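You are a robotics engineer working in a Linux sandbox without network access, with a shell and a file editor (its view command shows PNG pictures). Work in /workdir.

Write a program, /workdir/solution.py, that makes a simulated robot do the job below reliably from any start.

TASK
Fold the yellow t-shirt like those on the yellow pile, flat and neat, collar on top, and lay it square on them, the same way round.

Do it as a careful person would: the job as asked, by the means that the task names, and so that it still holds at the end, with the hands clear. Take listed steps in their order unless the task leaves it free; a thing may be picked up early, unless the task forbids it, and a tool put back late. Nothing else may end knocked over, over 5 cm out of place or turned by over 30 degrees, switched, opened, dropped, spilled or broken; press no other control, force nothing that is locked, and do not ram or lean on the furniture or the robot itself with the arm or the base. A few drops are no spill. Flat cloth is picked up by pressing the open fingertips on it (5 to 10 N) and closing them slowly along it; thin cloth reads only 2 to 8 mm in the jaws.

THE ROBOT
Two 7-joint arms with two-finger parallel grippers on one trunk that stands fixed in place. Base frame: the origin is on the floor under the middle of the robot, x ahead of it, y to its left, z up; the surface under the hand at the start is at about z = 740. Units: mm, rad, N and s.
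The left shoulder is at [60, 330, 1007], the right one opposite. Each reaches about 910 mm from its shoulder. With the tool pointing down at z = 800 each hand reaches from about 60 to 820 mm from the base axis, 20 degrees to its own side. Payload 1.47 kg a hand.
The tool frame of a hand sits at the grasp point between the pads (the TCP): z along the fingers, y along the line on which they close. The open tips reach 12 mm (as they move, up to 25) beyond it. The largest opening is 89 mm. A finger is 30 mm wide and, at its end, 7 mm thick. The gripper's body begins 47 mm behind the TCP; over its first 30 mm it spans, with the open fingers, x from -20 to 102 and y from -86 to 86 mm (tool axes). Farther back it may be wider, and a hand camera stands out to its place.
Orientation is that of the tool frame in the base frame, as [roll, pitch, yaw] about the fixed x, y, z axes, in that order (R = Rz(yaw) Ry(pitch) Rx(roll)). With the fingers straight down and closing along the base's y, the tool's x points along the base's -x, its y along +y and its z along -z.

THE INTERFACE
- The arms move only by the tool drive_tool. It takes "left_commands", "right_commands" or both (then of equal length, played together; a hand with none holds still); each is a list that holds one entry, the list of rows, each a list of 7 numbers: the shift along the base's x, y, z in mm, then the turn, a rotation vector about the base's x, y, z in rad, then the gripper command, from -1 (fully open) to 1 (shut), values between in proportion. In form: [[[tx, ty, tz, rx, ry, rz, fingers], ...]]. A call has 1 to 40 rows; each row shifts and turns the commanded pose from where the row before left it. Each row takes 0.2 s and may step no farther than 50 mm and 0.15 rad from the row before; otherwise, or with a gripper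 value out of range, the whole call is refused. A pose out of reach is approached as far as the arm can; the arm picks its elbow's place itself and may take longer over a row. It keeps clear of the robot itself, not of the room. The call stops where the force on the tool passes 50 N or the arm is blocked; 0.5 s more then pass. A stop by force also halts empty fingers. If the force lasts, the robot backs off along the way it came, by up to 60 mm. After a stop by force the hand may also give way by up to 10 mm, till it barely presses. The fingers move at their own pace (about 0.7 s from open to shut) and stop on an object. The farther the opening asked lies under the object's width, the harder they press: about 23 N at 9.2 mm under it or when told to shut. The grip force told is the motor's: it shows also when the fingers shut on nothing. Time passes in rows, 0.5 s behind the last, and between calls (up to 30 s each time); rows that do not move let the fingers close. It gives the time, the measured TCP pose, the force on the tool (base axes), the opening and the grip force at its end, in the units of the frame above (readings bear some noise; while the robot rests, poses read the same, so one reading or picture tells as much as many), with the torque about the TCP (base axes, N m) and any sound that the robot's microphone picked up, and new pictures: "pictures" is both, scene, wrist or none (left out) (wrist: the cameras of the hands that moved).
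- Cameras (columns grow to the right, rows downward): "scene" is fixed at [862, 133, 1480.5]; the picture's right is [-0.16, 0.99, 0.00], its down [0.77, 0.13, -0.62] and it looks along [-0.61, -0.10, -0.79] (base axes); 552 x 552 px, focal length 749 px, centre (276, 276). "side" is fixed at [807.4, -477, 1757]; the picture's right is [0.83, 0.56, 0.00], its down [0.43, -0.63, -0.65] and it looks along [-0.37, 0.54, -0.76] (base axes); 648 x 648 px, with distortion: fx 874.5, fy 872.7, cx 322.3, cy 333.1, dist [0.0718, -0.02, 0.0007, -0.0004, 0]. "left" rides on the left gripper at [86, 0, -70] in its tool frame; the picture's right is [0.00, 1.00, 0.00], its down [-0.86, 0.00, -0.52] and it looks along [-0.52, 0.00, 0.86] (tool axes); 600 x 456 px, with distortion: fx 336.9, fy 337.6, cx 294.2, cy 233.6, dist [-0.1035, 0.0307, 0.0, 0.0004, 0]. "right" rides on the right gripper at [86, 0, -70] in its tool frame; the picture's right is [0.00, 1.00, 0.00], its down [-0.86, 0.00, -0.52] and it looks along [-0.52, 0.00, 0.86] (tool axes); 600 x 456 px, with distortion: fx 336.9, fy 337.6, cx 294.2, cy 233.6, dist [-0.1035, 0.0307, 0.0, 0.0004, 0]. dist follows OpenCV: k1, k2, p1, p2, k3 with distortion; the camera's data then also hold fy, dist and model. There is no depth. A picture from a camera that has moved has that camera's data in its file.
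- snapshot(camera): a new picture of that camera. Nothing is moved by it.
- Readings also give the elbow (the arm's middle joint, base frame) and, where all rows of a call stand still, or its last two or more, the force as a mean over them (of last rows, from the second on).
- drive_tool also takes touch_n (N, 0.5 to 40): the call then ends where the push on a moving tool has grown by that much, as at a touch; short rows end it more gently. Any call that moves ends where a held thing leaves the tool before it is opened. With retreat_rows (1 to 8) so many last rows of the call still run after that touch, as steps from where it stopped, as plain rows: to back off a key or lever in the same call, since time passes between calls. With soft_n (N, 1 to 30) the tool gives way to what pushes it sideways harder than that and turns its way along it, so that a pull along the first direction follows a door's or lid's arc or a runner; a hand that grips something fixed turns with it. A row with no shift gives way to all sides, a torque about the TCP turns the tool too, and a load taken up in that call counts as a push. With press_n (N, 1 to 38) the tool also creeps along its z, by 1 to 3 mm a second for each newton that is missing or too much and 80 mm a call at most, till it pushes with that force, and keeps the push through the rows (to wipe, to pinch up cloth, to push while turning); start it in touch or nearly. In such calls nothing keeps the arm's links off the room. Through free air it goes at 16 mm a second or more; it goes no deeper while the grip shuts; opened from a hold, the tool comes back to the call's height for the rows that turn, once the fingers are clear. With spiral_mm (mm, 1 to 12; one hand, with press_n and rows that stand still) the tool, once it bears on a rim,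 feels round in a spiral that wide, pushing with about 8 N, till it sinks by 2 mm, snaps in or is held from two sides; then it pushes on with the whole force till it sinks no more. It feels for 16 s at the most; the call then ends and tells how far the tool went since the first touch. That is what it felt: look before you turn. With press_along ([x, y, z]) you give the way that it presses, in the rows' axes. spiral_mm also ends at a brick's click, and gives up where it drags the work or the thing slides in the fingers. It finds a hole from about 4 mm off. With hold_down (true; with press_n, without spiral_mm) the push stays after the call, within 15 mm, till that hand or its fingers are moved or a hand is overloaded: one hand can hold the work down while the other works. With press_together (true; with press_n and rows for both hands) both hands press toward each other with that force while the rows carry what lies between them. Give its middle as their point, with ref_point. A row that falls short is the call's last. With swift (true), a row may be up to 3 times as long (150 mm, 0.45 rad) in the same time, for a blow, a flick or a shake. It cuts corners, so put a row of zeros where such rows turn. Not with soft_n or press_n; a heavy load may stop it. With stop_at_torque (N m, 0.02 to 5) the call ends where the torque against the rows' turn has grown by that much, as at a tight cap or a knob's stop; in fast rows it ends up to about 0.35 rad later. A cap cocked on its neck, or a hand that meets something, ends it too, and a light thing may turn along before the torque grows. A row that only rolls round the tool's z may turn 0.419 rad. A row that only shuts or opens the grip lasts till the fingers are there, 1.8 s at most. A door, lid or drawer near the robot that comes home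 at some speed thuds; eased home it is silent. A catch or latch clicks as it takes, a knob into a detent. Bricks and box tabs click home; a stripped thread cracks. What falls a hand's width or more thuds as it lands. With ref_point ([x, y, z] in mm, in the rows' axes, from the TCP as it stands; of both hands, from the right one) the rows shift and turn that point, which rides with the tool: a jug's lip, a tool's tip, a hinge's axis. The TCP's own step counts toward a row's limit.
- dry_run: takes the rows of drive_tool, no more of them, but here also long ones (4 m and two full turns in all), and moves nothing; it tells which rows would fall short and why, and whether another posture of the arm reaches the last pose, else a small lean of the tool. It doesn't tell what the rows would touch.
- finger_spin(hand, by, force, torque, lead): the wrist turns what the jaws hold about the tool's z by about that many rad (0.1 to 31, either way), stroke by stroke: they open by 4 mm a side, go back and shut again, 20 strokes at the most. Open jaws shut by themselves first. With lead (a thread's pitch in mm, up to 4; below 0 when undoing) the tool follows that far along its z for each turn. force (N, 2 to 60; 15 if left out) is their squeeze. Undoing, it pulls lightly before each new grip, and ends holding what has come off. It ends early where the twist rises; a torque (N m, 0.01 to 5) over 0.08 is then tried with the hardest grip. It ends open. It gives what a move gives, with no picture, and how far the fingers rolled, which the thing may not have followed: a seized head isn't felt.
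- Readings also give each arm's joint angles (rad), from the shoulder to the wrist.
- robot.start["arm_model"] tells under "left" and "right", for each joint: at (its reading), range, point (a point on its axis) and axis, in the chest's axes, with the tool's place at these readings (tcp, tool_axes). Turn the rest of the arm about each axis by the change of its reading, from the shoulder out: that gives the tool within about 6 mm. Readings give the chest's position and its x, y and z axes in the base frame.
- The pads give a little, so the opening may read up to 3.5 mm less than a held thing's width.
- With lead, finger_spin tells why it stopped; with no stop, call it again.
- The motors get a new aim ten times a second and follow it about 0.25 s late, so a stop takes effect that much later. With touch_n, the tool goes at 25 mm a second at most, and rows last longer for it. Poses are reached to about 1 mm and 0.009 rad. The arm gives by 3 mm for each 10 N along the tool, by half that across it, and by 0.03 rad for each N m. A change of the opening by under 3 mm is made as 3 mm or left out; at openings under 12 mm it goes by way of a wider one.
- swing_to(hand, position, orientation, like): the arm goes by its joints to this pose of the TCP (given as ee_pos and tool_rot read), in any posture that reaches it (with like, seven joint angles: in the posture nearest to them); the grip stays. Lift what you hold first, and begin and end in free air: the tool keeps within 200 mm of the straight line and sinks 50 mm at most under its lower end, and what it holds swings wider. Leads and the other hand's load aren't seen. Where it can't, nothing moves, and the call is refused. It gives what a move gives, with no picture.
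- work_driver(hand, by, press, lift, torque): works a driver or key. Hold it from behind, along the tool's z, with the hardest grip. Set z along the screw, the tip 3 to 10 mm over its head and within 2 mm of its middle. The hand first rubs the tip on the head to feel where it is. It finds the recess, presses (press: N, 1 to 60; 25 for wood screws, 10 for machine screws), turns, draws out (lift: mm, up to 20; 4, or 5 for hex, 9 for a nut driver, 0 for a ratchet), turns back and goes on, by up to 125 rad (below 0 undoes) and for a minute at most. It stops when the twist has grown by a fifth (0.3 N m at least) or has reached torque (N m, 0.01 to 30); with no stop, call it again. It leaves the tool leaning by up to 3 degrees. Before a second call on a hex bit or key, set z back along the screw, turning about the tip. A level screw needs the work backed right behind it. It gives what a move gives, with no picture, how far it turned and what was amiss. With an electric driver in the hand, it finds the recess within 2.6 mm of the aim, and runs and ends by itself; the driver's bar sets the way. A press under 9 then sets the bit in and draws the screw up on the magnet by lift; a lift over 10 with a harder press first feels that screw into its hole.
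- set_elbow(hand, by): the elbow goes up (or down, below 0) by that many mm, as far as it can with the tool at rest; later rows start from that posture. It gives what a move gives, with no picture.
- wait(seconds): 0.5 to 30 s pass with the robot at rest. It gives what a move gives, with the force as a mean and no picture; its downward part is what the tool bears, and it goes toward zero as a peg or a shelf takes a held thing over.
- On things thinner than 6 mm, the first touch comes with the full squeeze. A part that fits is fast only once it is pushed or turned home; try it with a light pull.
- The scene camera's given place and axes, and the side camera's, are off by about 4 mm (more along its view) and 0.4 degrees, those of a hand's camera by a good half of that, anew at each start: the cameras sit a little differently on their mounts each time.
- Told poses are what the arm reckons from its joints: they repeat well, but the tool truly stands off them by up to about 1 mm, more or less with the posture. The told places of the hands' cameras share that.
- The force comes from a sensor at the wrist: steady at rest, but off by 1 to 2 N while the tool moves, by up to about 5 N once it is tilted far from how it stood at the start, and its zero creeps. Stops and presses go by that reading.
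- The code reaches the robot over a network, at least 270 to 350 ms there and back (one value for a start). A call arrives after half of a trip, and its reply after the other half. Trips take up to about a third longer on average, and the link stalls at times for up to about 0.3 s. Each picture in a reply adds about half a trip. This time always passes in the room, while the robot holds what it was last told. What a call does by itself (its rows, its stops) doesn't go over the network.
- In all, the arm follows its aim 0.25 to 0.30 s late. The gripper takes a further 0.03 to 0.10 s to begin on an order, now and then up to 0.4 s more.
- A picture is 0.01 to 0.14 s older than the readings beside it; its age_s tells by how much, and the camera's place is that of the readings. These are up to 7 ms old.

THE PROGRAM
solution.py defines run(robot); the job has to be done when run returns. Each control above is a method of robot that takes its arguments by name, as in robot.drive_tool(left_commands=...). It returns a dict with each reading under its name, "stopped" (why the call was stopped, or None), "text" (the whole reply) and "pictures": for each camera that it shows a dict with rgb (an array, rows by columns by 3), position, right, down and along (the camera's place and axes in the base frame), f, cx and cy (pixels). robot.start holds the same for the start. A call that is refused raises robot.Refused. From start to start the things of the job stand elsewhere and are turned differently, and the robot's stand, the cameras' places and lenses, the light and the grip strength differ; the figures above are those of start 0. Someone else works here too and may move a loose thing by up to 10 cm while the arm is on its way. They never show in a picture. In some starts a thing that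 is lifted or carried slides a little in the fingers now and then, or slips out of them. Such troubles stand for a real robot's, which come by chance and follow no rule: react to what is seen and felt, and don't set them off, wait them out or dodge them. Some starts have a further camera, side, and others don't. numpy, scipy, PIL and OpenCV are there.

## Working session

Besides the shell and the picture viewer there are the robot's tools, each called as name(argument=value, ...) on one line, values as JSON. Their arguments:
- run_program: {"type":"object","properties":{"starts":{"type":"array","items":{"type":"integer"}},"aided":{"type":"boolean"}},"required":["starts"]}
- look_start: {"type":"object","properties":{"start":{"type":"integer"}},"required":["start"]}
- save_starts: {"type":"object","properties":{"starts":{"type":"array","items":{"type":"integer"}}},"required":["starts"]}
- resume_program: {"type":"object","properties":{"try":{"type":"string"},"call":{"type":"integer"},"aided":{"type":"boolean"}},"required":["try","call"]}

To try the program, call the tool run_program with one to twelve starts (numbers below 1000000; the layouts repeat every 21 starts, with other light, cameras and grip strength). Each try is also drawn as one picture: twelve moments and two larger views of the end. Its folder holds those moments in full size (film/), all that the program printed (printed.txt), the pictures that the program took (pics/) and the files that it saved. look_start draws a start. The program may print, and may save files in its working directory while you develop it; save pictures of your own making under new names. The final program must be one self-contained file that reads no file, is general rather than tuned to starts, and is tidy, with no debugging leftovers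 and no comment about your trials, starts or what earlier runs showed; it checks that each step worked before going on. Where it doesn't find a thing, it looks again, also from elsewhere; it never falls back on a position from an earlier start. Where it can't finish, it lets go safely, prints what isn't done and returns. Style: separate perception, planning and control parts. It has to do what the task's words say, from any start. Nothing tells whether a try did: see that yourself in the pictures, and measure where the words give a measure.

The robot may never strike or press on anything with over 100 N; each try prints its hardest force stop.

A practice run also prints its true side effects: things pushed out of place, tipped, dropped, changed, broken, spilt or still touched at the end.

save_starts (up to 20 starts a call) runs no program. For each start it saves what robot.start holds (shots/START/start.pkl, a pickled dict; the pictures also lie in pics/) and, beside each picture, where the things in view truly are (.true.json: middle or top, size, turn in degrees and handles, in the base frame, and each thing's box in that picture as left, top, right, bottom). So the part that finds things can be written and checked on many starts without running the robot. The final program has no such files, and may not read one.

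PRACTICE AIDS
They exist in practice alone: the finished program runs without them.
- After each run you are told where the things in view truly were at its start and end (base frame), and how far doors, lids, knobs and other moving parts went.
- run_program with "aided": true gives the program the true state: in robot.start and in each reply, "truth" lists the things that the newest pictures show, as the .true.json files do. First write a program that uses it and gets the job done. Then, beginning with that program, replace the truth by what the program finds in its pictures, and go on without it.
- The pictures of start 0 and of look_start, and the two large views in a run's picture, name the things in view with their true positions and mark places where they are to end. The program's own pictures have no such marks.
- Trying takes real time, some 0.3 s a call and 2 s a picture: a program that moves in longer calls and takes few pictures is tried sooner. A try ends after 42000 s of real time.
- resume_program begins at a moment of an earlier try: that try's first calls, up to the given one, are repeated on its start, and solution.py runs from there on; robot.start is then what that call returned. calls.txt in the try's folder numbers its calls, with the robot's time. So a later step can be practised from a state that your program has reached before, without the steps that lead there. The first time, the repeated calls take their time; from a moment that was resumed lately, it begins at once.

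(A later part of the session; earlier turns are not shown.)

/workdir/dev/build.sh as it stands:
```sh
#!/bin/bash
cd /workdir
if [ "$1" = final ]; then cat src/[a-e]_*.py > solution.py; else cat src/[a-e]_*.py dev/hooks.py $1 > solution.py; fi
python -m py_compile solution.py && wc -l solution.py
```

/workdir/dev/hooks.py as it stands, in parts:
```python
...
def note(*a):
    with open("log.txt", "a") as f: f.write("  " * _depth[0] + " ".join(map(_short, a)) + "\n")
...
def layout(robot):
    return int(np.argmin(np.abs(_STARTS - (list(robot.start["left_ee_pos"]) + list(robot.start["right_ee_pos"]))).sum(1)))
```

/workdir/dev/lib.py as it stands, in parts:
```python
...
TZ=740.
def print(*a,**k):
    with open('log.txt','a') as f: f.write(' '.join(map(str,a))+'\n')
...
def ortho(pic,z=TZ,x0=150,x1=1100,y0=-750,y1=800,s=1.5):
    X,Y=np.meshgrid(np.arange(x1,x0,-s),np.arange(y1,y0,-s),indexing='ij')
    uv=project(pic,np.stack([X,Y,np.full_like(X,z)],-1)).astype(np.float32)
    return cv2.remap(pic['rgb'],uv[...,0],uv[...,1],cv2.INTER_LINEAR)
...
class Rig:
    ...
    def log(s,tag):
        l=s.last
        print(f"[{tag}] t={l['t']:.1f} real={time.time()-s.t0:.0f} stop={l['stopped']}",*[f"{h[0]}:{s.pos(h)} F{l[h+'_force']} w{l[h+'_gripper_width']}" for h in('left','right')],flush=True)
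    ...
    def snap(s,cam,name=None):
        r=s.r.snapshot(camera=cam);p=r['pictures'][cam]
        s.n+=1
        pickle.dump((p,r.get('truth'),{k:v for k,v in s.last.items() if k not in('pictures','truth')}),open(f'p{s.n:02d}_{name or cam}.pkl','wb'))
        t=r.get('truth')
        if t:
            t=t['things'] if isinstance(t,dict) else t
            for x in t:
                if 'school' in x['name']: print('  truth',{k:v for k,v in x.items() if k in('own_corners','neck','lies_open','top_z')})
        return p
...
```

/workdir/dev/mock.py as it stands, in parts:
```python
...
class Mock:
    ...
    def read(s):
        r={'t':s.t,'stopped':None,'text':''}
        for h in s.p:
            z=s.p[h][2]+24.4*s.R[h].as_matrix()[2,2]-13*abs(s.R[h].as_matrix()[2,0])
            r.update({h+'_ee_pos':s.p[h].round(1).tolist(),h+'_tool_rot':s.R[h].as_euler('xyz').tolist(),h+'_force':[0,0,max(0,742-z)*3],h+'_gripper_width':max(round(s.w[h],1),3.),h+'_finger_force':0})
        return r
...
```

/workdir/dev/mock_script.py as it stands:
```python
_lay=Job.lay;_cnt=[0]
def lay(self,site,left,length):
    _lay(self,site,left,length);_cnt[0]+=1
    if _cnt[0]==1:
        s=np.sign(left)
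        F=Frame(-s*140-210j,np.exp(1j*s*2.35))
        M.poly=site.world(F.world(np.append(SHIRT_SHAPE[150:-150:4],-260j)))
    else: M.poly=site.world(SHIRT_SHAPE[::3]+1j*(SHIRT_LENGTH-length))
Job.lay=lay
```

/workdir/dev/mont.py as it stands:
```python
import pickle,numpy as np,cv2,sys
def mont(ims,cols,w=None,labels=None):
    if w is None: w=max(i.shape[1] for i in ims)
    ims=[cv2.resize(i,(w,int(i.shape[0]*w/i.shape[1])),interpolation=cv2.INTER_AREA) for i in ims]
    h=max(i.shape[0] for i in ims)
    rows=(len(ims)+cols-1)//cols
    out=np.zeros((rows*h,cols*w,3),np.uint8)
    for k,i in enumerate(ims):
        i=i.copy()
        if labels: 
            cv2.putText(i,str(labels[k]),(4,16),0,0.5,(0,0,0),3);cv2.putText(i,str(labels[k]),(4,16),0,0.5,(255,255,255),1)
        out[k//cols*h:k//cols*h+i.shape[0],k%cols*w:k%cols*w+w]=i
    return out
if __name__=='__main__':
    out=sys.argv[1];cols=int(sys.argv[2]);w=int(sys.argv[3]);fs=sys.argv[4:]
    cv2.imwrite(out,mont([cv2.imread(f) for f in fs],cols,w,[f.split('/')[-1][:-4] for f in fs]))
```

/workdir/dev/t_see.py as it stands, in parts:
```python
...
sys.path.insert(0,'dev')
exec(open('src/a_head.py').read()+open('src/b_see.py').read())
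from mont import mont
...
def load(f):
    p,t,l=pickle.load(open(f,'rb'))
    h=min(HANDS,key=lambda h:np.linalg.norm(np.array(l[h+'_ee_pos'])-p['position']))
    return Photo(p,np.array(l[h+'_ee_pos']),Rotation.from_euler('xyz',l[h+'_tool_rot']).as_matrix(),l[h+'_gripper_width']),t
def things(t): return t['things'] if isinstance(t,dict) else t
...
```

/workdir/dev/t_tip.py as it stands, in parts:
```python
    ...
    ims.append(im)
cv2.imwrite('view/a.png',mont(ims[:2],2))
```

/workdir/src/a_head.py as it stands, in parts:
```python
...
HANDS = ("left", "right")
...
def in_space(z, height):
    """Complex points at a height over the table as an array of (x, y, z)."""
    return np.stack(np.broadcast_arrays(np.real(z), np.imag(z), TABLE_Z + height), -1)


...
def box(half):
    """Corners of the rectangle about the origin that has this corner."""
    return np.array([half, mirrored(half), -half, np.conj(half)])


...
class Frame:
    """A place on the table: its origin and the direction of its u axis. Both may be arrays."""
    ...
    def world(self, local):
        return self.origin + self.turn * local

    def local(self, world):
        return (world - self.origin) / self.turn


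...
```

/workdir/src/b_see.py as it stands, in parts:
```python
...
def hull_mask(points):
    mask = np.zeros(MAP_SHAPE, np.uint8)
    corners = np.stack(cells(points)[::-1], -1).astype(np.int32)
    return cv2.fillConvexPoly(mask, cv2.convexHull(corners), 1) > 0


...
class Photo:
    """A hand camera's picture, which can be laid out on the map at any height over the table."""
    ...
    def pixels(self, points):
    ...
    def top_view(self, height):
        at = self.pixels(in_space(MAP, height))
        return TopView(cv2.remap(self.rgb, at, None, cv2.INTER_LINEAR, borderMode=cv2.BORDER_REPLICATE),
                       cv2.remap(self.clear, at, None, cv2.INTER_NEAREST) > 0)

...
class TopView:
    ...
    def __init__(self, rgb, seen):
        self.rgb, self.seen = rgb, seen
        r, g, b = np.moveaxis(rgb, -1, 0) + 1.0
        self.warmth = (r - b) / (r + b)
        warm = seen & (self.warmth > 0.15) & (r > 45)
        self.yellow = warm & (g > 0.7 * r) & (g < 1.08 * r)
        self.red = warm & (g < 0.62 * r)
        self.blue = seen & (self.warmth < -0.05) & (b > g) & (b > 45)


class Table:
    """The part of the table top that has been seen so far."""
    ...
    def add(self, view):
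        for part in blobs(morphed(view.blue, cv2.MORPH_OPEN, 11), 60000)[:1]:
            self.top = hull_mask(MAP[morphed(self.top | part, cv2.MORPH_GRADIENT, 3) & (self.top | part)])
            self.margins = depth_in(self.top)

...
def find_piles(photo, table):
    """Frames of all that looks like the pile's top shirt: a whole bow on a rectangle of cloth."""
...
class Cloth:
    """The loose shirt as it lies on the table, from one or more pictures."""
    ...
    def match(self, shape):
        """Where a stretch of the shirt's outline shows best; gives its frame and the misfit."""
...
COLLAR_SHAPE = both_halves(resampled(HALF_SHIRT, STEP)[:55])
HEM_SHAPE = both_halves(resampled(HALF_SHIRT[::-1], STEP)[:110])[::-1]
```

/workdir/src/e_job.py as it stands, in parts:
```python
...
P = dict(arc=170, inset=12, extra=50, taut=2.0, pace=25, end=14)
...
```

```bash
cd /workdir && cat > dev/v1.py <<'EOF'
def variant(robot):
    k=[0,1,2,3,5,7,13,16,17,18,8,15].index(layout(robot))
    P["arc"]=[157,184,213,251][k%4]
    note("variant",P["arc"])
EOF
dev/build.sh dev/v1.py && python dev/mock.py 1 2 3 5 7 13 16 17 18 8 15
```

```text
883 solution.py
1 t 90 0 setbacks
2 t 92 0 setbacks
3 t 90 0 setbacks
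5 t 95 0 setbacks
7 t 91 0 setbacks
13 t 88 0 setbacks
16 t 92 0 setbacks
17 t 89 0 setbacks
18 t 91 0 setbacks
8 t 88 0 setbacks
15 t 91 0 setbacks
```

run_program(starts=[0,1,2,3,5,7,13,16,17,18,8,15], aided=true)

```text
start 0: the program ran to its end; ended at 96 s after 47 calls; force stops 0; side effects: school tee is still touched; picture: runs/010_start0/film.png
truly, at the start (base frame, mm): yellow school t-shirt middle [549.0, 94.0, 766.0], its own corners (two of the hem, then the upper outer ends) [[565.0, 84.0, 741.0], [543.0, 147.0, 741.0], [528.0, 186.0, 745.0], [600.0, 9.0, 741.0]], the middle of its top edge [570.0, 207.0, 741.0], 24% lying open; folded yellow t-shirt middle [739.0, -244.0, 771.0], turned -61.0 degrees; folded yellow t-shirt middle [741.0, -256.0, 750.0], turned -64.0 degrees
truly, at the end (base frame, mm): yellow school t-shirt middle [550.0, 292.0, 915.0], its own corners (two of the hem, then the upper outer ends) [[572.0, 286.0, 742.0], [594.0, 356.0, 785.0], [580.0, 238.0, 1056.0], [582.0, 286.0, 780.0]], the middle of its top edge [569.0, 206.0, 1021.0], 14% lying open
EXC ed: {stopped}")
<run_path>.Setback: a move was stopped: stopped in row 1 (right hand): the held thing left the tool; the commanded pose is now the measured one

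start 1: the program ran to its end; ended at 48 s after 23 calls; force stops 0; side effects: school tee is still touched; picture: runs/010_start1/film.png
truly, at the start (base frame, mm): yellow school t-shirt middle [412.0, -12.0, 766.0], its own corners (two of the hem, then the upper outer ends) [[429.0, -20.0, 741.0], [400.0, 40.0, 741.0], [382.0, 78.0, 745.0], [471.0, -91.0, 741.0]], the middle of its top edge [422.0, 103.0, 741.0], 24% lying open; folded yellow t-shirt middle [474.0, -332.0, 771.0], turned -69.0 degrees; folded yellow t-shirt middle [476.0, -339.0, 750.0], turned -71.0 degrees
truly, at the end (base frame, mm): yellow school t-shirt middle [325.0, 244.0, 1068.0], its own corners (two of the hem, then the upper outer ends) [[366.0, 302.0, 1048.0], [450.0, 399.0, 1103.0], [404.0, 303.0, 842.0], [193.0, 125.0, 1161.0]], the middle of its top edge [233.0, 155.0, 951.0], 16% lying open
EXC  File "solution.py", line 588, in follow
    raise Setback(f"the {hand} hand fell short of its goal")
<run_path>.Setback: the right hand fell short of its goal

start 2: the program ran to its end; ended at 113 s after 51 calls; force stops 0; side effects: none; picture: runs/010_start2/film.png
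truly, at the start (base frame, mm): yellow school t-shirt middle [519.0, 5.0, 766.0], its own corners (two of the hem, then the upper outer ends) [[536.0, -3.0, 741.0], [504.0, 56.0, 741.0], [483.0, 93.0, 745.0], [582.0, -71.0, 741.0]], the middle of its top edge [522.0, 120.0, 741.0], 24% lying open; folded yellow t-shirt middle [520.0, -234.0, 771.0], turned -65.0 degrees; folded yellow t-shirt middle [522.0, -244.0, 750.0], turned -68.0 degrees
truly, at the end (base frame, mm): yellow school t-shirt middle [538.0, 184.0, 745.0], its own corners (two of the hem, then the upper outer ends) [[282.0, 162.0, 742.0], [426.0, 420.0, 751.0], [721.0, 349.0, 753.0], [531.0, -47.0, 750.0]], the middle of its top edge [619.0, 143.0, 755.0], 84% lying open; folded yellow t-shirt middle [520.0, -234.0, 771.0], turned -65.0 degrees; folded yellow t-shirt middle [522.0, -244.0, 750.0], turned -68.0 degrees

start 3: the program ran to its end; ended at 108 s after 55 calls; force stops 0; side effects: none; picture: runs/010_start3/film.png
truly, at the start (base frame, mm): yellow school t-shirt middle [612.0, 36.0, 766.0], its own corners (two of the hem, then the upper outer ends) [[626.0, 23.0, 741.0], [617.0, 89.0, 741.0], [611.0, 131.0, 745.0], [644.0, -57.0, 741.0]], the middle of its top edge [657.0, 142.0, 741.0], 24% lying open; folded yellow t-shirt middle [668.0, -254.0, 771.0], turned -64.0 degrees; folded yellow t-shirt middle [670.0, -265.0, 750.0], turned -67.0 degrees
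truly, at the end (base frame, mm): yellow school t-shirt middle [663.0, 153.0, 748.0], its own corners (two of the hem, then the upper outer ends) [[488.0, 28.0, 747.0], [479.0, 298.0, 752.0], [786.0, 362.0, 757.0], [713.0, -30.0, 760.0]], the middle of its top edge [668.0, 169.0, 746.0], 63% lying open

start 5: the program ran to its end; ended at 106 s after 52 calls; force stops 0; side effects: none; picture: runs/010_start5/film.png
truly, at the start (base frame, mm): yellow school t-shirt middle [529.0, 17.0, 766.0], its own corners (two of the hem, then the upper outer ends) [[547.0, 13.0, 741.0], [505.0, 65.0, 741.0], [478.0, 97.0, 745.0], [605.0, -46.0, 741.0]], the middle of its top edge [511.0, 131.0, 741.0], 24% lying open; folded yellow t-shirt middle [649.0, -370.0, 771.0], turned -73.0 degrees; folded yellow t-shirt middle [651.0, -374.0, 750.0], turned -75.0 degrees
truly, at the end (base frame, mm): yellow school t-shirt middle [593.0, 87.0, 745.0], its own corners (two of the hem, then the upper outer ends) [[346.0, 98.0, 742.0], [488.0, 320.0, 751.0], [775.0, 224.0, 753.0], [578.0, -78.0, 741.0]], the middle of its top edge [744.0, -22.0, 742.0], 88% lying open

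start 7: the program ran to its end; ended at 115 s after 51 calls; force stops 0; side effects: none; picture: runs/010_start7/film.png
truly, at the start (base frame, mm): yellow school t-shirt middle [425.0, 92.0, 766.0], its own corners (two of the hem, then the upper outer ends) [[441.0, 81.0, 741.0], [422.0, 145.0, 741.0], [409.0, 185.0, 745.0], [471.0, 4.0, 741.0]], the middle of its top edge [453.0, 203.0, 741.0], 24% lying open; folded yellow t-shirt middle [571.0, -250.0, 771.0], turned -73.0 degrees; folded yellow t-shirt middle [573.0, -254.0, 750.0], turned -75.0 degrees
truly, at the end (base frame, mm): yellow school t-shirt middle [552.0, 181.0, 746.0], its own corners (two of the hem, then the upper outer ends) [[315.0, 175.0, 741.0], [437.0, 412.0, 748.0], [717.0, 337.0, 753.0], [573.0, 16.0, 741.0]], the middle of its top edge [687.0, 122.0, 766.0], 84% lying open

start 13: the program ran to its end; ended at 58 s after 27 calls; force stops 1, the hardest at 64 N; side effects: school tee is still touched; picture: runs/010_start13/film.png
truly, at the start (base frame, mm): yellow school t-shirt middle [393.0, 39.0, 766.0], its own corners (two of the hem, then the upper outer ends) [[410.0, 33.0, 741.0], [375.0, 90.0, 741.0], [353.0, 125.0, 745.0], [460.0, -33.0, 741.0]], the middle of its top edge [390.0, 154.0, 741.0], 24% lying open; folded yellow t-shirt middle [519.0, -392.0, 771.0], turned -64.0 degrees; folded yellow t-shirt middle [521.0, -403.0, 750.0], turned -66.0 degrees
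truly, at the end (base frame, mm): yellow school t-shirt middle [322.0, 197.0, 1069.0], its own corners (two of the hem, then the upper outer ends) [[359.0, 258.0, 1050.0], [464.0, 339.0, 1098.0], [400.0, 257.0, 845.0], [186.0, 65.0, 1158.0]], the middle of its top edge [241.0, 102.0, 951.0], 15% lying open
EXC  File "solution.py", line 588, in follow
    raise Setback(f"the {hand} hand fell short of its goal")
<run_path>.Setback: the right hand fell short of its goal

start 16: the program ran to its end; ended at 40 s after 22 calls; force stops 0; side effects: none; picture: runs/010_start16/film.png
truly, at the start (base frame, mm): yellow school t-shirt middle [391.0, 120.0, 766.0], its own corners (two of the hem, then the upper outer ends) [[408.0, 110.0, 741.0], [384.0, 173.0, 741.0], [369.0, 212.0, 745.0], [444.0, 36.0, 741.0]], the middle of its top edge [410.0, 233.0, 741.0], 24% lying open; folded yellow t-shirt middle [521.0, -201.0, 771.0], turned -95.0 degrees; folded yellow t-shirt middle [519.0, -214.0, 750.0], turned -97.0 degrees
truly, at the end (base frame, mm): yellow school t-shirt middle [391.0, 120.0, 766.0], its own corners (two of the hem, then the upper outer ends) [[408.0, 110.0, 741.0], [384.0, 173.0, 741.0], [369.0, 212.0, 745.0], [444.0, 36.0, 741.0]], the middle of its top edge [410.0, 233.0, 741.0], 24% lying open; folded yellow t-shirt middle [521.0, -201.0, 771.0], turned -95.0 degrees
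EXC          ~^^^^^^^^^^^^
  File "solution.py", line 665, in survey
    raise Setback("the pile is not to be seen")
<run_path>.Setback: the pile is not to be seen

start 17: the program ran to its end; ended at 106 s after 49 calls; force stops 0; side effects: none; picture: runs/010_start17/film.png
truly, at the start (base frame, mm): yellow school t-shirt middle [389.0, -152.0, 766.0], its own corners (two of the hem, then the upper outer ends) [[406.0, -160.0, 741.0], [374.0, -101.0, 741.0], [354.0, -64.0, 745.0], [452.0, -228.0, 741.0]], the middle of its top edge [393.0, -38.0, 741.0], 24% lying open; folded yellow t-shirt middle [585.0, -488.0, 771.0], turned -118.0 degrees; folded yellow t-shirt middle [578.0, -490.0, 750.0], turned -121.0 degrees
truly, at the end (base frame, mm): yellow school t-shirt middle [457.0, 54.0, 748.0], its own corners (two of the hem, then the upper outer ends) [[695.0, 58.0, 742.0], [574.0, -160.0, 744.0], [303.0, -62.0, 741.0], [470.0, 248.0, 741.0]], the middle of its top edge [373.0, 94.0, 748.0], 78% lying open

start 18: the program ran to its end; ended at 64 s after 28 calls; force stops 0; side effects: none; picture: runs/010_start18/film.png
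truly, at the start (base frame, mm): yellow school t-shirt middle [619.0, -165.0, 766.0], its own corners (two of the hem, then the upper outer ends) [[635.0, -176.0, 741.0], [614.0, -112.0, 741.0], [600.0, -72.0, 745.0], [668.0, -251.0, 741.0]], the middle of its top edge [642.0, -53.0, 741.0], 24% lying open; folded yellow t-shirt middle [660.0, -584.0, 771.0], turned -120.0 degrees; folded yellow t-shirt middle [653.0, -586.0, 750.0], turned -122.0 degrees
truly, at the end (base frame, mm): yellow school t-shirt middle [695.0, 11.0, 748.0], its own corners (two of the hem, then the upper outer ends) [[660.0, 82.0, 746.0], [763.0, 188.0, 741.0], [478.0, 108.0, 741.0], [773.0, -161.0, 754.0]], the middle of its top edge [586.0, -130.0, 743.0], 60% lying open
EXC           ~^^^^^^^^^^^^
  File "solution.py", line 779, in by_shoulders
    raise Setback(f"no collar {misfit}")
<run_path>.Setback: no collar 4.27665155999026

start 8: the program ran to its end; ended at 110 s after 54 calls; force stops 0; side effects: none; picture: runs/010_start8/film.png
truly, at the start (base frame, mm): yellow school t-shirt middle [528.0, 194.0, 766.0], its own corners (two of the hem, then the upper outer ends) [[545.0, 185.0, 741.0], [519.0, 247.0, 741.0], [502.0, 285.0, 745.0], [584.0, 113.0, 741.0]], the middle of its top edge [543.0, 308.0, 741.0], 24% lying open; folded yellow t-shirt middle [523.0, -263.0, 771.0], turned -105.0 degrees; folded yellow t-shirt middle [519.0, -272.0, 750.0], turned -107.0 degrees
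truly, at the end (base frame, mm): yellow school t-shirt middle [634.0, 112.0, 746.0], its own corners (two of the hem, then the upper outer ends) [[438.0, -28.0, 743.0], [445.0, 263.0, 749.0], [754.0, 347.0, 752.0], [652.0, -101.0, 753.0]], the middle of its top edge [669.0, 136.0, 746.0], 71% lying open; folded yellow t-shirt middle [523.0, -263.0, 771.0], turned -105.0 degrees; folded yellow t-shirt middle [519.0, -272.0, 750.0], turned -107.0 degrees

start 15: the program ran to its end; ended at 60 s after 27 calls; force stops 0; side effects: none; picture: runs/010_start15/film.png
truly, at the start (base frame, mm): yellow school t-shirt middle [413.0, 165.0, 766.0], its own corners (two of the hem, then the upper outer ends) [[429.0, 154.0, 741.0], [412.0, 219.0, 741.0], [401.0, 260.0, 745.0], [456.0, 76.0, 741.0]], the middle of its top edge [445.0, 276.0, 741.0], 24% lying open; folded yellow t-shirt middle [578.0, -73.0, 771.0], turned -56.0 degrees; folded yellow t-shirt middle [580.0, -84.0, 750.0], turned -58.0 degrees
truly, at the end (base frame, mm): yellow school t-shirt middle [417.0, 315.0, 747.0], its own corners (two of the hem, then the upper outer ends) [[446.0, 365.0, 746.0], [433.0, 500.0, 742.0], [662.0, 325.0, 749.0], [254.0, 179.0, 741.0]], the middle of its top edge [478.0, 143.0, 743.0], 67% lying open
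EXC          ~^^^^^^^^^^^^
  File "solution.py", line 779, in by_shoulders
    raise Setback(f"no collar {misfit}")
<run_path>.Setback: no collar 5.512668233668216
```

```bash
cd /workdir; cat > dev/sheet.py <<'EOF'
"""sheet.py RUN cols width sel : top views of chosen pictures (sel: 'look' = last picture of every look, or index list into those)"""
import sys,pickle,glob,re,os
sys.path.insert(0,'dev')
from lib import ortho,TZ
from mont import mont
import numpy as np,cv2
run,cols,w,sel=sys.argv[1],int(sys.argv[2]),int(sys.argv[3]),[int(x) for x in sys.argv[4].split(',')]
H=int(sys.argv[5]) if len(sys.argv)>5 else 300
only=sys.argv[6].split(',') if len(sys.argv)>6 else None
ims=[];lab=[]
for d in sorted(glob.glob(f'runs/{run}_start*'),key=lambda s:int(s.split('start')[1])):
    if only and d.split('start')[1] not in only: continue
    groups=[];ind=None;var=''
    for l in open(d+'/log.txt'):
        i=len(l)-len(l.lstrip())
        if l.startswith('variant'): var=l[8:].strip()
        if ind is not None and i<=ind: ind=None
        if re.match(r'\s*> (look|inspect)\b',l) and ind is None: groups.append([]);ind=i
        elif ind is not None and 'snap' in l: groups[-1].append(l.split()[2])
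    for k in sel:
        if not -len(groups)<=k<len(groups) or not groups[k]: continue
        im=None;c=None
        for n in groups[k]:
            p,t,l=pickle.load(open(f'{d}/{n}.pkl','rb'))
            s=[x for x in (t['things'] if isinstance(t,dict) else t or []) if 'school' in x['name']]
            if c is None:
                if s: c=s[0]['centre']
                else:
                    o=ortho(p,TZ+4,150,1100,-750,800,4.).astype(float);m=(o[...,0]>1.5*o[...,2])&(o[...,1]>.72*o[...,0]);n_,lb,st,ce=cv2.connectedComponentsWithStats(m.astype(np.uint8));j=1+np.argmax(st[1:,4]);c=[1100-4*ce[j,1],800-4*ce[j,0]]
            o=ortho(p,TZ+4,c[0]-H,c[0]+H,c[1]-H,c[1]+H,2*H/w)[...,::-1].copy()
            im=o if im is None else np.where((im.max(-1,keepdims=True)<70),o,im)
        if s:
            for j,q in enumerate(s[0]['own_corners']+[s[0]['neck']]):
                u=(int((c[1]+H-q[1])*w/2/H),int((c[0]+H-q[0])*w/2/H));cv2.circle(im,u,2,(0,0,255),-1);cv2.putText(im,'0123n'[j],u,0,.45,(0,0,0),1)
        ims.append(im);lab.append(f"s{d.split('start')[1]} L{k} {var} {s[0].get('lies_open','') if s else ''}")
cv2.imwrite('view/a.png',mont(ims,cols,w,lab))
EOF
python dev/sheet.py 010 5 380 1,2; sed -n '/> shake_out/,$p' runs/010_start13/log.txt | cut -c1-330 | head -32; grep -A3 "> lay F" runs/010_start1/log.txt | cut -c1-500;  for s in 0 2 3 5 7 8 17; do echo $s $(grep variant runs/010_start$s/log.txt) $(grep " probe [0-9]" runs/010_start$s/log.txt | grep -v "<" | awk '{printf "%d:%.1f ", $3-$2,$4}'); done
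```

```text
> shake_out
  > take {l:P[(292,68) h0 yaw-32 lean0.20@-32] r:P[(474,-47) h0 yaw-32 lean0.20@-32]} 45.00
    #11 drive13 t=22.6/22 l:[287.4  70.5 875.8]F[-0.2  0.6 -0.1]w44.8 r:[470.5 -43.9 876.5]F[0.3 0.  0. ]w45.2  
    #12 snap p05_left open=0.24
    #13 snap p06_right open=0.24
    #14 drive2 t=24.8/26 l:[288.   70.4 821.9]F[-0.1  0.4  0.1]w44.8 r:[470.9 -44.6 821.8]F[ 0.2 -0.1 -0.3]w45.2  
    #15 drive6 t=28.4/79 l:[287.7  71.4 769.6]F[-0.1  0.1 -0.1]w44.8 r:[470.3 -44.8 770.3]F[-0.2  0.2  0.2]w45.2  
    #16 drive2 t=29.7/106 l:[288.   71.3 767.6]F[-0.1  0.1 -0.4]w44.8 r:[470.5 -44.9 768.2]F[-0.1 -0.1  1.6]w45.2  
    #17 drive2 t=31.6/150 l:[287.   69.6 765.9]F[-7.2  7.2 23.8]w47.2 r:[470.4 -45.  767.8]F[0.1 0.1 3.9]w45.5  
    #18 drive2 t=33.4/192 l:[287.5  71.1 767.3]F[0.2 0.2 0.2]w44.5 r:[471.2 -44.2 767.2]F[-0.1  0.   4.8]w46.1  
    #19 drive2 t=35.2/236 l:[287.1  69.6 765.6]F[-6.5  7.2 23.8]w47.5 r:[471.6 -44.3 766.7]F[0.3 0.5 5.7]w45.5  
    #20 drive2 t=37.0/276 l:[287.7  70.9 767.5]F[-0.1  0.2  0. ]w45.2 r:[471.6 -43.8 767.1]F[ 0.8 -0.1  6.8]w43.6  
    #21 drive2 t=38.9/321 l:[287.3  69.7 766. ]F[-7.3  7.  22.5]w47.5 r:[471.5 -44.  767.2]F[ 1.1 -0.1  6.6]w43.6  
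    #22 drive2 t=40.9/373 l:[288.2  71.1 767.8]F[0.3 0.1 0. ]w44.5 r:[471.4 -44.  767.7]F[-0.3 -0.8  2.7]w42.8 STOP stopped in row 2 (left hand): the held thing left the tool; the commanded pose is now the measured one 
    #23 drive2 t=42.4/407 l:[288.   70.4 765.9]F[-6.7  5.7 19.3]w46.8 r:[471.6 -43.1 767.7]F[ 0.  -1.   3.9]w42.8  
    #24 drive1 t=43.8/443 l:[287.5  65.6 767.3]F[-8.3  3.  21.6]w32.0 r:[472.5 -40.7 769.5]F[0.1 0.4 2. ]w6.8 STOP stopped in row 1 (left hand): the force on the tool passed its limit at 64 N (the readings are from after the stop); the commanded pose is now the measured one 
  > hang {l:P[(292,68) h0 yaw-32 lean0.20@-32] r:P[(474,-47) h0 yaw-32 lean0.20@-32]} 215.59 420.00
    #25 drive16 t=48.2/563 l:[ 441.   126.  1185.5]F[-0.1  0.3 -0.5]w4.9 r:[ 438.7  -95.2 1185.7]F[0. 0. 0.]w6.5  
  < hang (440,10)
  > stretch (440,10) 420.00 520.00
    #26 drive31 t=53.4/681 l:[ 441.2  220.6 1184.8]F[ 0.2 -2.  -0.7]w4.9 r:[ 438.8 -190.3 1185.5]F[ 0.4  2.7 -0.3]w6.5 STOP stopped in row 22 (left hand): the force on the tool changed by as much as was asked; the commanded pose now lies on the row's line, as far along as the tool got 
  < stretch 400.68
  > lay_site [200.34 -200.34] 350.00 arr(33,) function
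  < lay_site [0.10 F[(580,-75) -135] -200.34]
  > lay F[(580,-75) -135] -200.34 350.00
    #27 drive16 t=58.0/791 l:[ 439.8  352.3 1186.8]F[-0.6 -1.  -0.5]w4.9 r:[ 171.7   53.8 1186.2]F[ 1.1  1.1 -0.1]w6.5  right hand out of reach, approached as far as the arm can: row 16 (row 16: the arm would meet the robot's body; short by 20.0 mm and 0.122 rad)
    !! lay Setback('the right hand fell short of its goal')
  !! shake_out Setback('the right hand fell short of its goal')
Traceback (most recent call last):
  File "solution.py", line 875, in run
    try: _run(_Robot(robot))
         ~~~~^^^^^^^^^^^^^^^
0 variant 157 -15:0.0 -7:0.1 0:0.6 8:1.3 16:1.9
2 variant 213 -16:0.0 -8:0.1 0:0.4 8:0.7 16:1.1 24:1.2 32:2.4
3 variant 251 -16:0.0 -8:-0.1 0:0.3 8:0.2 16:0.5 24:0.9 32:1.2 40:1.6 48:3.1
5 variant 157 -15:0.0 -7:0.0 0:0.5 8:0.4 16:0.9 24:1.8 32:2.5
7 variant 184 -16:0.0 -8:0.0 0:0.1 8:0.4 16:0.8 24:1.6 32:2.5
8 variant 213 -16:0.0 -8:0.1 0:0.3 8:0.5 16:0.6 24:1.2 32:1.8 40:0.6 48:0.8
17 variant 157 -15:0.0 -7:0.1 0:0.5 8:1.1 16:2.2
```

View /workdir/view/a.png

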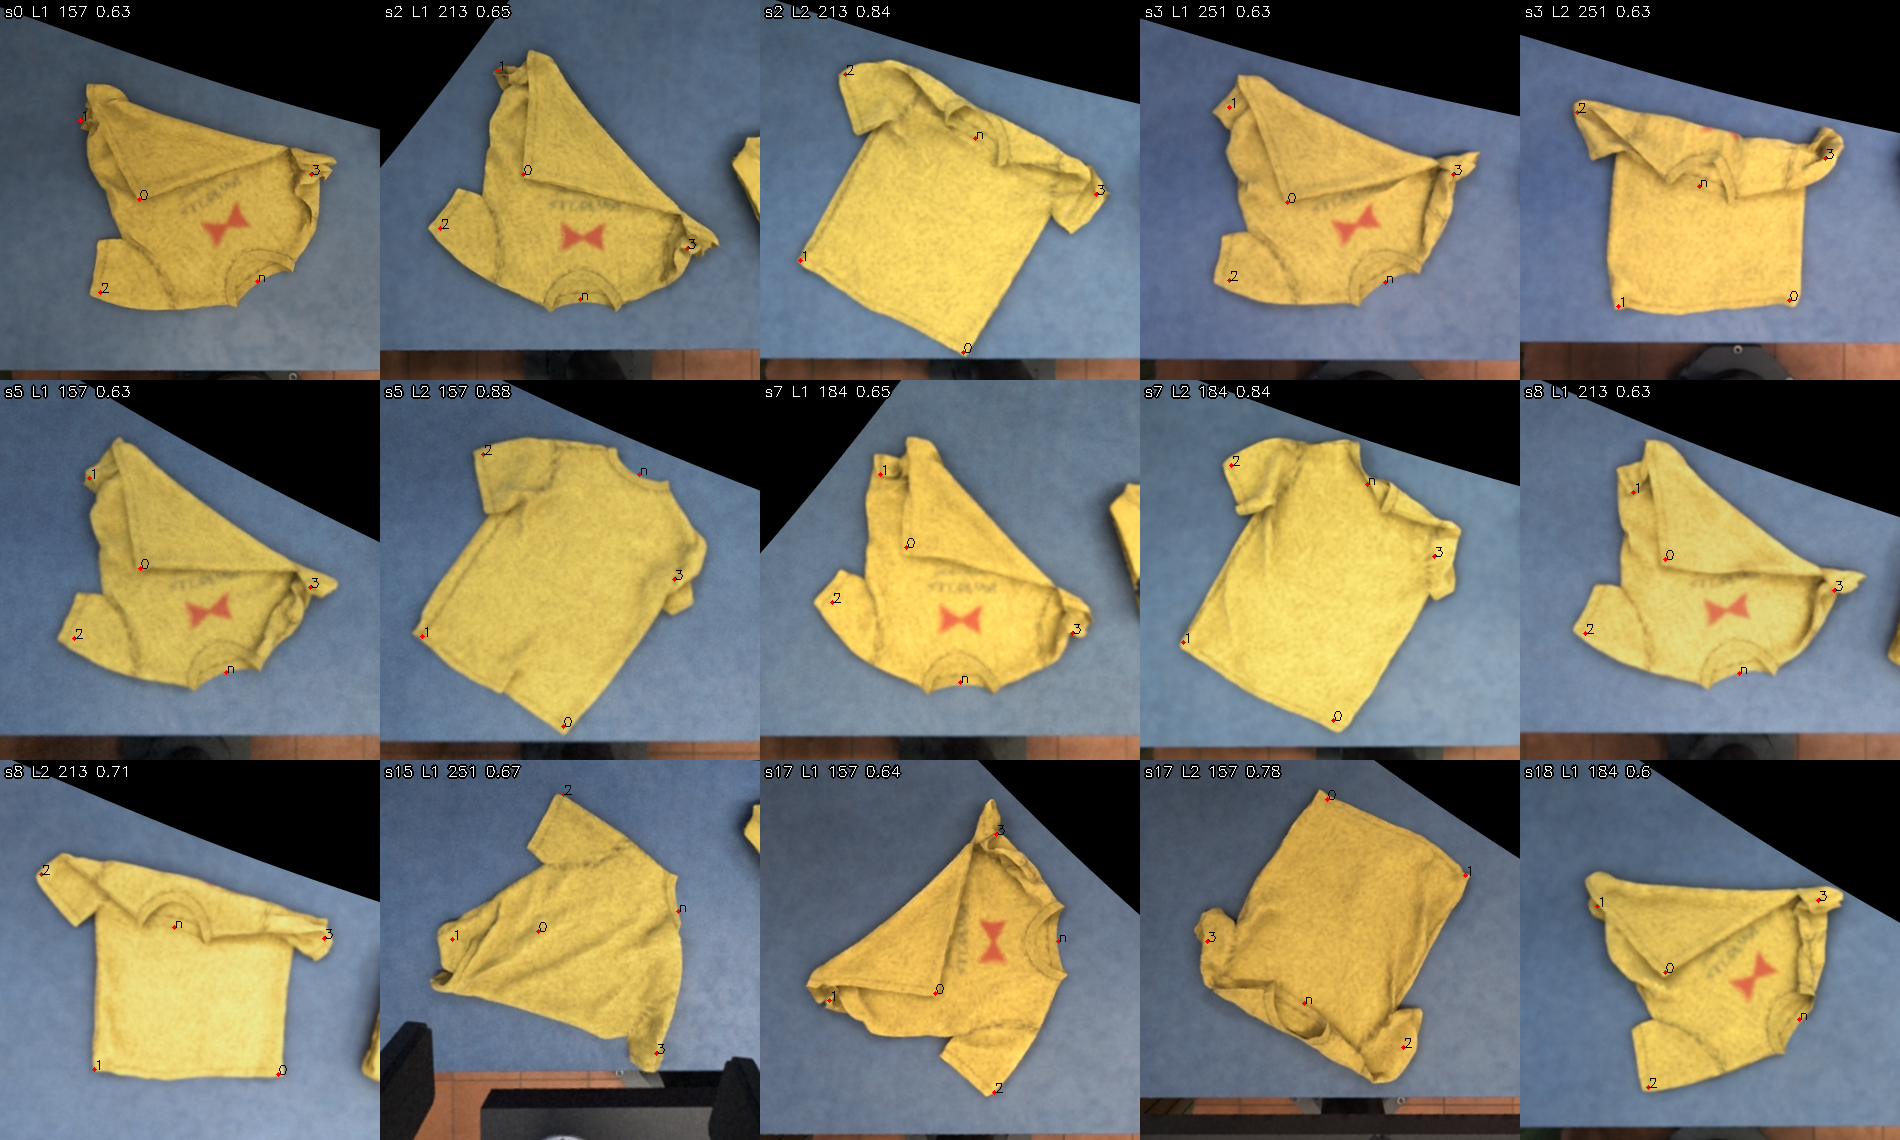

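```bash
cd /workdir && for s in 0 5 8 17; do echo == $s; sed -n '/> by_shoulders/,/> hang/p' runs/010_start$s/log.txt | grep -v snap | cut -c1-175 | sed 's/^ *//' | sed -n '2p;5,$p' | grep -v hang; done; cat > dev/t16.py <<'EOF'
exec(open('dev/t_see.py').read().split("if __name__")[0])
ph=[load(f)[0] for f in sorted(glob.glob('runs/010_start16/p0*.pkl'))]
T=Table()
for p in ph: T.add(p.top_view(0))
v=ph[1].top_view(41);F=Frame(521-201j,np.exp(1j*np.radians(-95)))
r,g,b=np.moveaxis(v.rgb,-1,0);m=hull_mask(F.world(box(80+100j)))
print(np.percentile((g/r)[m],[1,3,5,10,50,90]),(v.red&m).sum()*4,(v.yellow&m).sum()*4,m.sum()*4,v.rgb[m].mean(0),T.top.sum())
for d in sorted(glob.glob('runs/0[01][90]_start*')):
    f=[f for f in sorted(glob.glob(d+'/p0[234]*.pkl')) if 'right' in f or 'pile' in f]
    p,t=load(f[1]);tp=[x for x in things(t) if 'folded' in x['name'] and x['centre'][2]>765]
    if not tp: continue
    tp=tp[0];F=Frame(tp['centre'][0]+1j*tp['centre'][1],np.exp(1j*np.radians(tp['yaw'])));v=p.top_view(41);r,g,b=np.moveaxis(v.rgb,-1,0);m=hull_mask(F.world(box(80+100j)))
    print(d[5:],np.percentile((g/r)[m],[1,50]).round(2),(v.red&m).sum()*4,end=' | ')
EOF
python dev/t16.py
```

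```text
== 0
> take {l:P[(479,189) h0 yaw-57 lean0.35@-57] r:P[(617,-22) h0 yaw-57 lean0.35@-57]}
#37 drive6 t=75.4/794 l:[474.6 195.8 771. ]F[-0.3 -0.1  0.4]w33.7 r:[613.  -14.4 772.1]F[-0.1 -0.1 -0.1]w33.7  
#38 drive2 t=76.6/818 l:[474.6 195.5 770.1]F[-1.  -0.2  3.6]w33.7 r:[613.1 -15.1 769.9]F[ 0.  -0.2  1.9]w33.7  
#39 drive2 t=77.9/844 l:[475.7 196.3 769.9]F[-0.4  0.9  5.6]w34.0 r:[613.3 -14.8 769.6]F[-0.4 -1.   5.1]w34.0  
#40 drive1 t=83.8/968 l:[476.2 195.8 770.4]F[0.9 0.8 6.1]w2.0 r:[613.5 -13.7 769.9]F[-0.2  0.1  4.5]w6.5  
== 5
> take {l:P[(425,128) h0 yaw-72 lean0.35@-72] r:P[(502,-114) h0 yaw108 lean0.35@108]}
#33 drive6 t=70.6/816 l:[422.7 134.4 771.2]F[-0.1  0.2 -0.1]w34.0 r:[ 505.7 -122.   771.6]F[ 0.1  0.1 -0.1]w34.0  
#34 drive2 t=71.8/842 l:[423.3 134.6 769.7]F[-0.8  0.2  3.4]w34.0 r:[ 505.8 -122.   769.7]F[-0.6  0.   2.5]w34.0  
#35 drive2 t=73.1/868 l:[423.7 134.7 769.4]F[-0.4 -0.1  5.8]w34.0 r:[ 505.7 -121.8  769.5]F[-0.3 -0.3  3.8]w34.0  
#36 drive2 t=74.4/888 l:[424.1 134.8 769.1]F[-0.3  0.1  5.9]w34.4 r:[ 506.4 -121.8  768.8]F[-0.1  0.2  5.1]w34.0  
#37 drive1 t=76.4/924 l:[424.8 134.7 769.8]F[0.8 0.8 5.3]w2.4 r:[ 507.1 -121.2  769.5]F[0.6 0.7 6.2]w1.9  
== 8
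> take {l:P[(449,261) h0 yaw-75 lean0.35@-75] r:P[(536,-64) h0 yaw105 lean0.35@105]}
#34 drive6 t=70.9/828 l:[447.3 269.2 771.6]F[-0.2  0.1  0.1]w33.8 r:[539.  -71.8 773.8]F[-0.3 -0.2  3.5]w33.8  
#35 drive2 t=72.2/855 l:[447.4 269.3 769.8]F[-0.6 -0.4  3.6]w33.8 r:[539.8 -71.2 773.1]F[ 0.  -0.1  4.8]w34.6  
#36 drive2 t=73.4/879 l:[447.3 269.2 769.7]F[-0.5  0.1  5. ]w33.8 r:[539.8 -71.2 773.1]F[ 0.3 -0.2  4.6]w34.6  
#37 drive1 t=79.3/998 l:[448.5 269.6 770.1]F[ 1.3 -0.4  4.7]w3.2 r:[540.8 -70.8 773.7]F[1.1 0.3 6.5]w6.1  
== 17
> take {l:P[(651,-110) h0 yaw4 lean0.35@4] r:P[(400,-128) h0 yaw4 lean0.20@4]}
#33 drive6 t=70.6/800 l:[ 642.1 -110.5  771.3]F[0.  0.  0.6]w34.4 r:[ 394.6 -127.9  770.4]F[ 0.1 -0.1  0.1]w33.5  
#34 drive2 t=71.9/829 l:[ 641.9 -110.7  770.3]F[-0.3  0.3  3.5]w34.4 r:[ 395.2 -127.4  768.5]F[-0.7  0.5  4.3]w33.5  
#35 drive2 t=73.2/856 l:[ 642.4 -111.1  770.2]F[-0.7  0.8  5. ]w34.4 r:[ 395.3 -126.6  768.2]F[-0.9  1.   7.5]w34.0  
#36 drive1 t=79.1/971 l:[ 643.1 -111.   770.4]F[ 0.1 -0.1  4.6]w5.2 r:[ 396.3 -126.8  768.7]F[-0.6  1.2  7.9]w2.8  
[0.54024094 0.61985347 0.75815613 0.84301229 0.93094498 0.97522014] 984 31128 32980 [248.45502  225.71675  118.276215] 283342
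009_start0 [0.48 0.87] 1380 | 009_start10 [0.49 0.87] 1296 | 009_start12 [0.46 0.83] 1472 | 009_start13 [0.48 0.86] 1324 | 009_start15 [0.45 0.81] 1544 | 009_start17 [0.44 0.8 ] 1600 | 009_start18 [0.49 0.87] 1344 | 009_start19 [0.45 0.82] 1508 | 009_start2 [0.47 0.85] 1440 | 009_start3 [0.48 0.87] 1376 | 009_start4 [0.45 0.83] 1552 | 009_start6 [0.47 0.84] 1400 | 010_start1 [0.51 0.9 ] 1136 | 010_start13 [0.48 0.86] 1336 | 010_start15 [0.45 0.81] 1536 | 010_start17 [0.44 0.8 ] 1596 | 010_start18 [0.48 0.87] 1364 | 010_start2 [0.47 0.85] 1440 | 010_start3 [0.48 0.87] 1372 | 010_start5 [0.48 0.87] 1340 | 010_start7 [0.47 0.86] 1348 | 010_start8 [0.46 0.84] 1460 | 
```

```bash
cd /workdir && python - <<'EOF'
s=open('src/b_see.py').read()
s=s.replace("""        self.yellow = warm & (g > 0.7 * r) & (g < 1.08 * r)
        self.red = warm & (g < 0.62 * r)
""","""        green = g / r
        yellowish = warm & (green > 0.72) & (green < 1.1)
        usual = np.median(green[yellowish]) if yellowish.sum() > 2000 else 0.85
        self.yellow = warm & (green > 0.82 * usual) & (green < 1.1)
        self.red = warm & (green < 0.74 * usual)
""")
open('src/b_see.py','w').write(s)
EOF
python dev/t16.py | tr '|' '\n' | awk '{printf "%s ",$NF}'; cat > dev/cl.py <<'EOF'
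"""shared loader for offline work on a run's looks"""
import sys,pickle,glob,time,re
sys.path.insert(0,'dev')
exec(''.join(open(f).read() for f in sorted(glob.glob('src/[a-c]_*.py'))))
from mont import mont
def load(f):
    p,t,l=pickle.load(open(f,'rb'))
    h=min(HANDS,key=lambda h:np.linalg.norm(np.array(l[h+'_ee_pos'])-p['position']))
    return Photo(p,np.array(l[h+'_ee_pos']),Rotation.from_euler('xyz',l[h+'_tool_rot']).as_matrix(),l[h+'_gripper_width']),t
def things(t): return t['things'] if isinstance(t,dict) else t
def looks(d):
    groups=[];ind=None
    for l in open(d+'/log.txt'):
        i=len(l)-len(l.lstrip())
        if ind is not None and i<=ind: ind=None
        if re.match(r'\s*> (look|inspect)\b',l) and ind is None: groups.append([]);ind=i
        elif ind is not None and 'snap' in l: groups[-1].append(d+'/'+l.split()[2]+'.pkl')
    return groups
def world(d):
    T=Table();pile=None
    for f in sorted(glob.glob(d+'/p0[1-5]*.pkl')):
        p=load(f)[0];T.add(p.top_view(0))
        if p.eye[2]<1230 and pile is None: pile=(find_piles(p,T)+[None])[0]
    return T,pile
def cloth(d,k,W=None):
    T,pile=W or world(d);ph=[load(f)[0] for f in looks(d)[k]]
    for p in ph: T.add(p.top_view(0))
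    return Cloth(ph,T,pile),ph
def draw(ph,F,half,s,lines=(),dots=(),c0=0,h=4):
    L=c0+np.arange(-half.real,half.real,1/s)[None,:]+1j*np.arange(half.imag,-half.imag,-1/s)[:,None]
    im=cv2.remap(ph.rgb,ph.pixels(in_space(F.world(L),h)),None,cv2.INTER_CUBIC).clip(0,255).astype(np.uint8)[...,::-1].copy()
    px=lambda z:np.stack([(F.local(z)-c0+half).real*s,(-(F.local(z)-c0)+half*1).imag*s],-1).round().astype(np.int32)
    for l,col in lines: cv2.polylines(im,[px(l)],False,col,1)
    for z in dots: cv2.circle(im,tuple(map(int,px(z))),3,(0,0,255),-1)
    return im
EOF
cat > dev/t2.py <<'EOF'
exec(open('dev/cl.py').read())
ims=[];lab=[]
for s in (0,2,3,5,7,8,15,17,18):
    d=f'runs/010_start{s}';W=world(d)
    for k in range(len(looks(d))):
        c,ph=cloth(d,k,W);F,m=c.match(COLLAR_SHAPE);G,n=c.match(HEM_SHAPE)
        print(s,k,'collar %.1f hem %.1f area %d print %d'%(m,n,c.area,c.print_area),end=' | ')
        if k==1 or (s,k)==(5,2): ims.append(draw(ph[0],F,150+55j,2,[(F.world(COLLAR_SHAPE),(0,0,255)),(c.outline,(255,255,255))],c0=-35j));lab.append(f'{s} {m:.1f}')
    print()
cv2.imwrite('view/a.png',mont(ims,3,labels=lab))
EOF
python dev/t2.py
```

```text
283342 1504 1404 1432 1420 1488 1492 1456 1476 1476 1496 1504 1396 1408 1436 1472 1484 1456 1480 1496 1432 1396 1432   0 0 collar 4.6 hem 28.1 area 35792 print 0 | 0 1 collar 3.2 hem 13.2 area 95952 print 1296 | 
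2 0 collar 4.8 hem 27.9 area 35236 print 0 | 2 1 collar 3.5 hem 13.2 area 99608 print 1304 | 2 2 collar 5.5 hem 4.4 area 125652 print 0 | 
3 0 collar 4.5 hem 27.8 area 35480 print 0 | 3 1 collar 3.3 hem 13.4 area 95276 print 1244 | 3 2 collar 6.5 hem 7.1 area 96064 print 24 | 
5 0 collar 4.7 hem 27.8 area 35496 print 0 | 5 1 collar 2.7 hem 12.8 area 94772 print 1200 | 5 2 collar 3.9 hem 7.6 area 132772 print 0 | 
7 0 collar 4.6 hem 27.9 area 36160 print 0 | 7 1 collar 3.2 hem 13.5 area 99016 print 1188 | 7 2 collar 5.1 hem 8.0 area 127936 print 0 | 
8 0 collar 4.7 hem 28.3 area 35324 print 0 | 8 1 collar 3.5 hem 13.6 area 94864 print 1136 | 8 2 collar 5.2 hem 6.3 area 105544 print 0 | 
15 0 collar 4.7 hem 27.9 area 35500 print 0 | 15 1 collar 5.5 hem 7.7 area 98788 print 0 | 
17 0 collar 4.8 hem 28.4 area 35540 print 0 | 17 1 collar 3.0 hem 12.8 area 95984 print 1280 | 17 2 collar 5.9 hem 9.7 area 117592 print 0 | 
18 0 collar 4.6 hem 28.1 area 35520 print 0 | 18 1 collar 4.3 hem 12.7 area 91568 print 1256 | 
```

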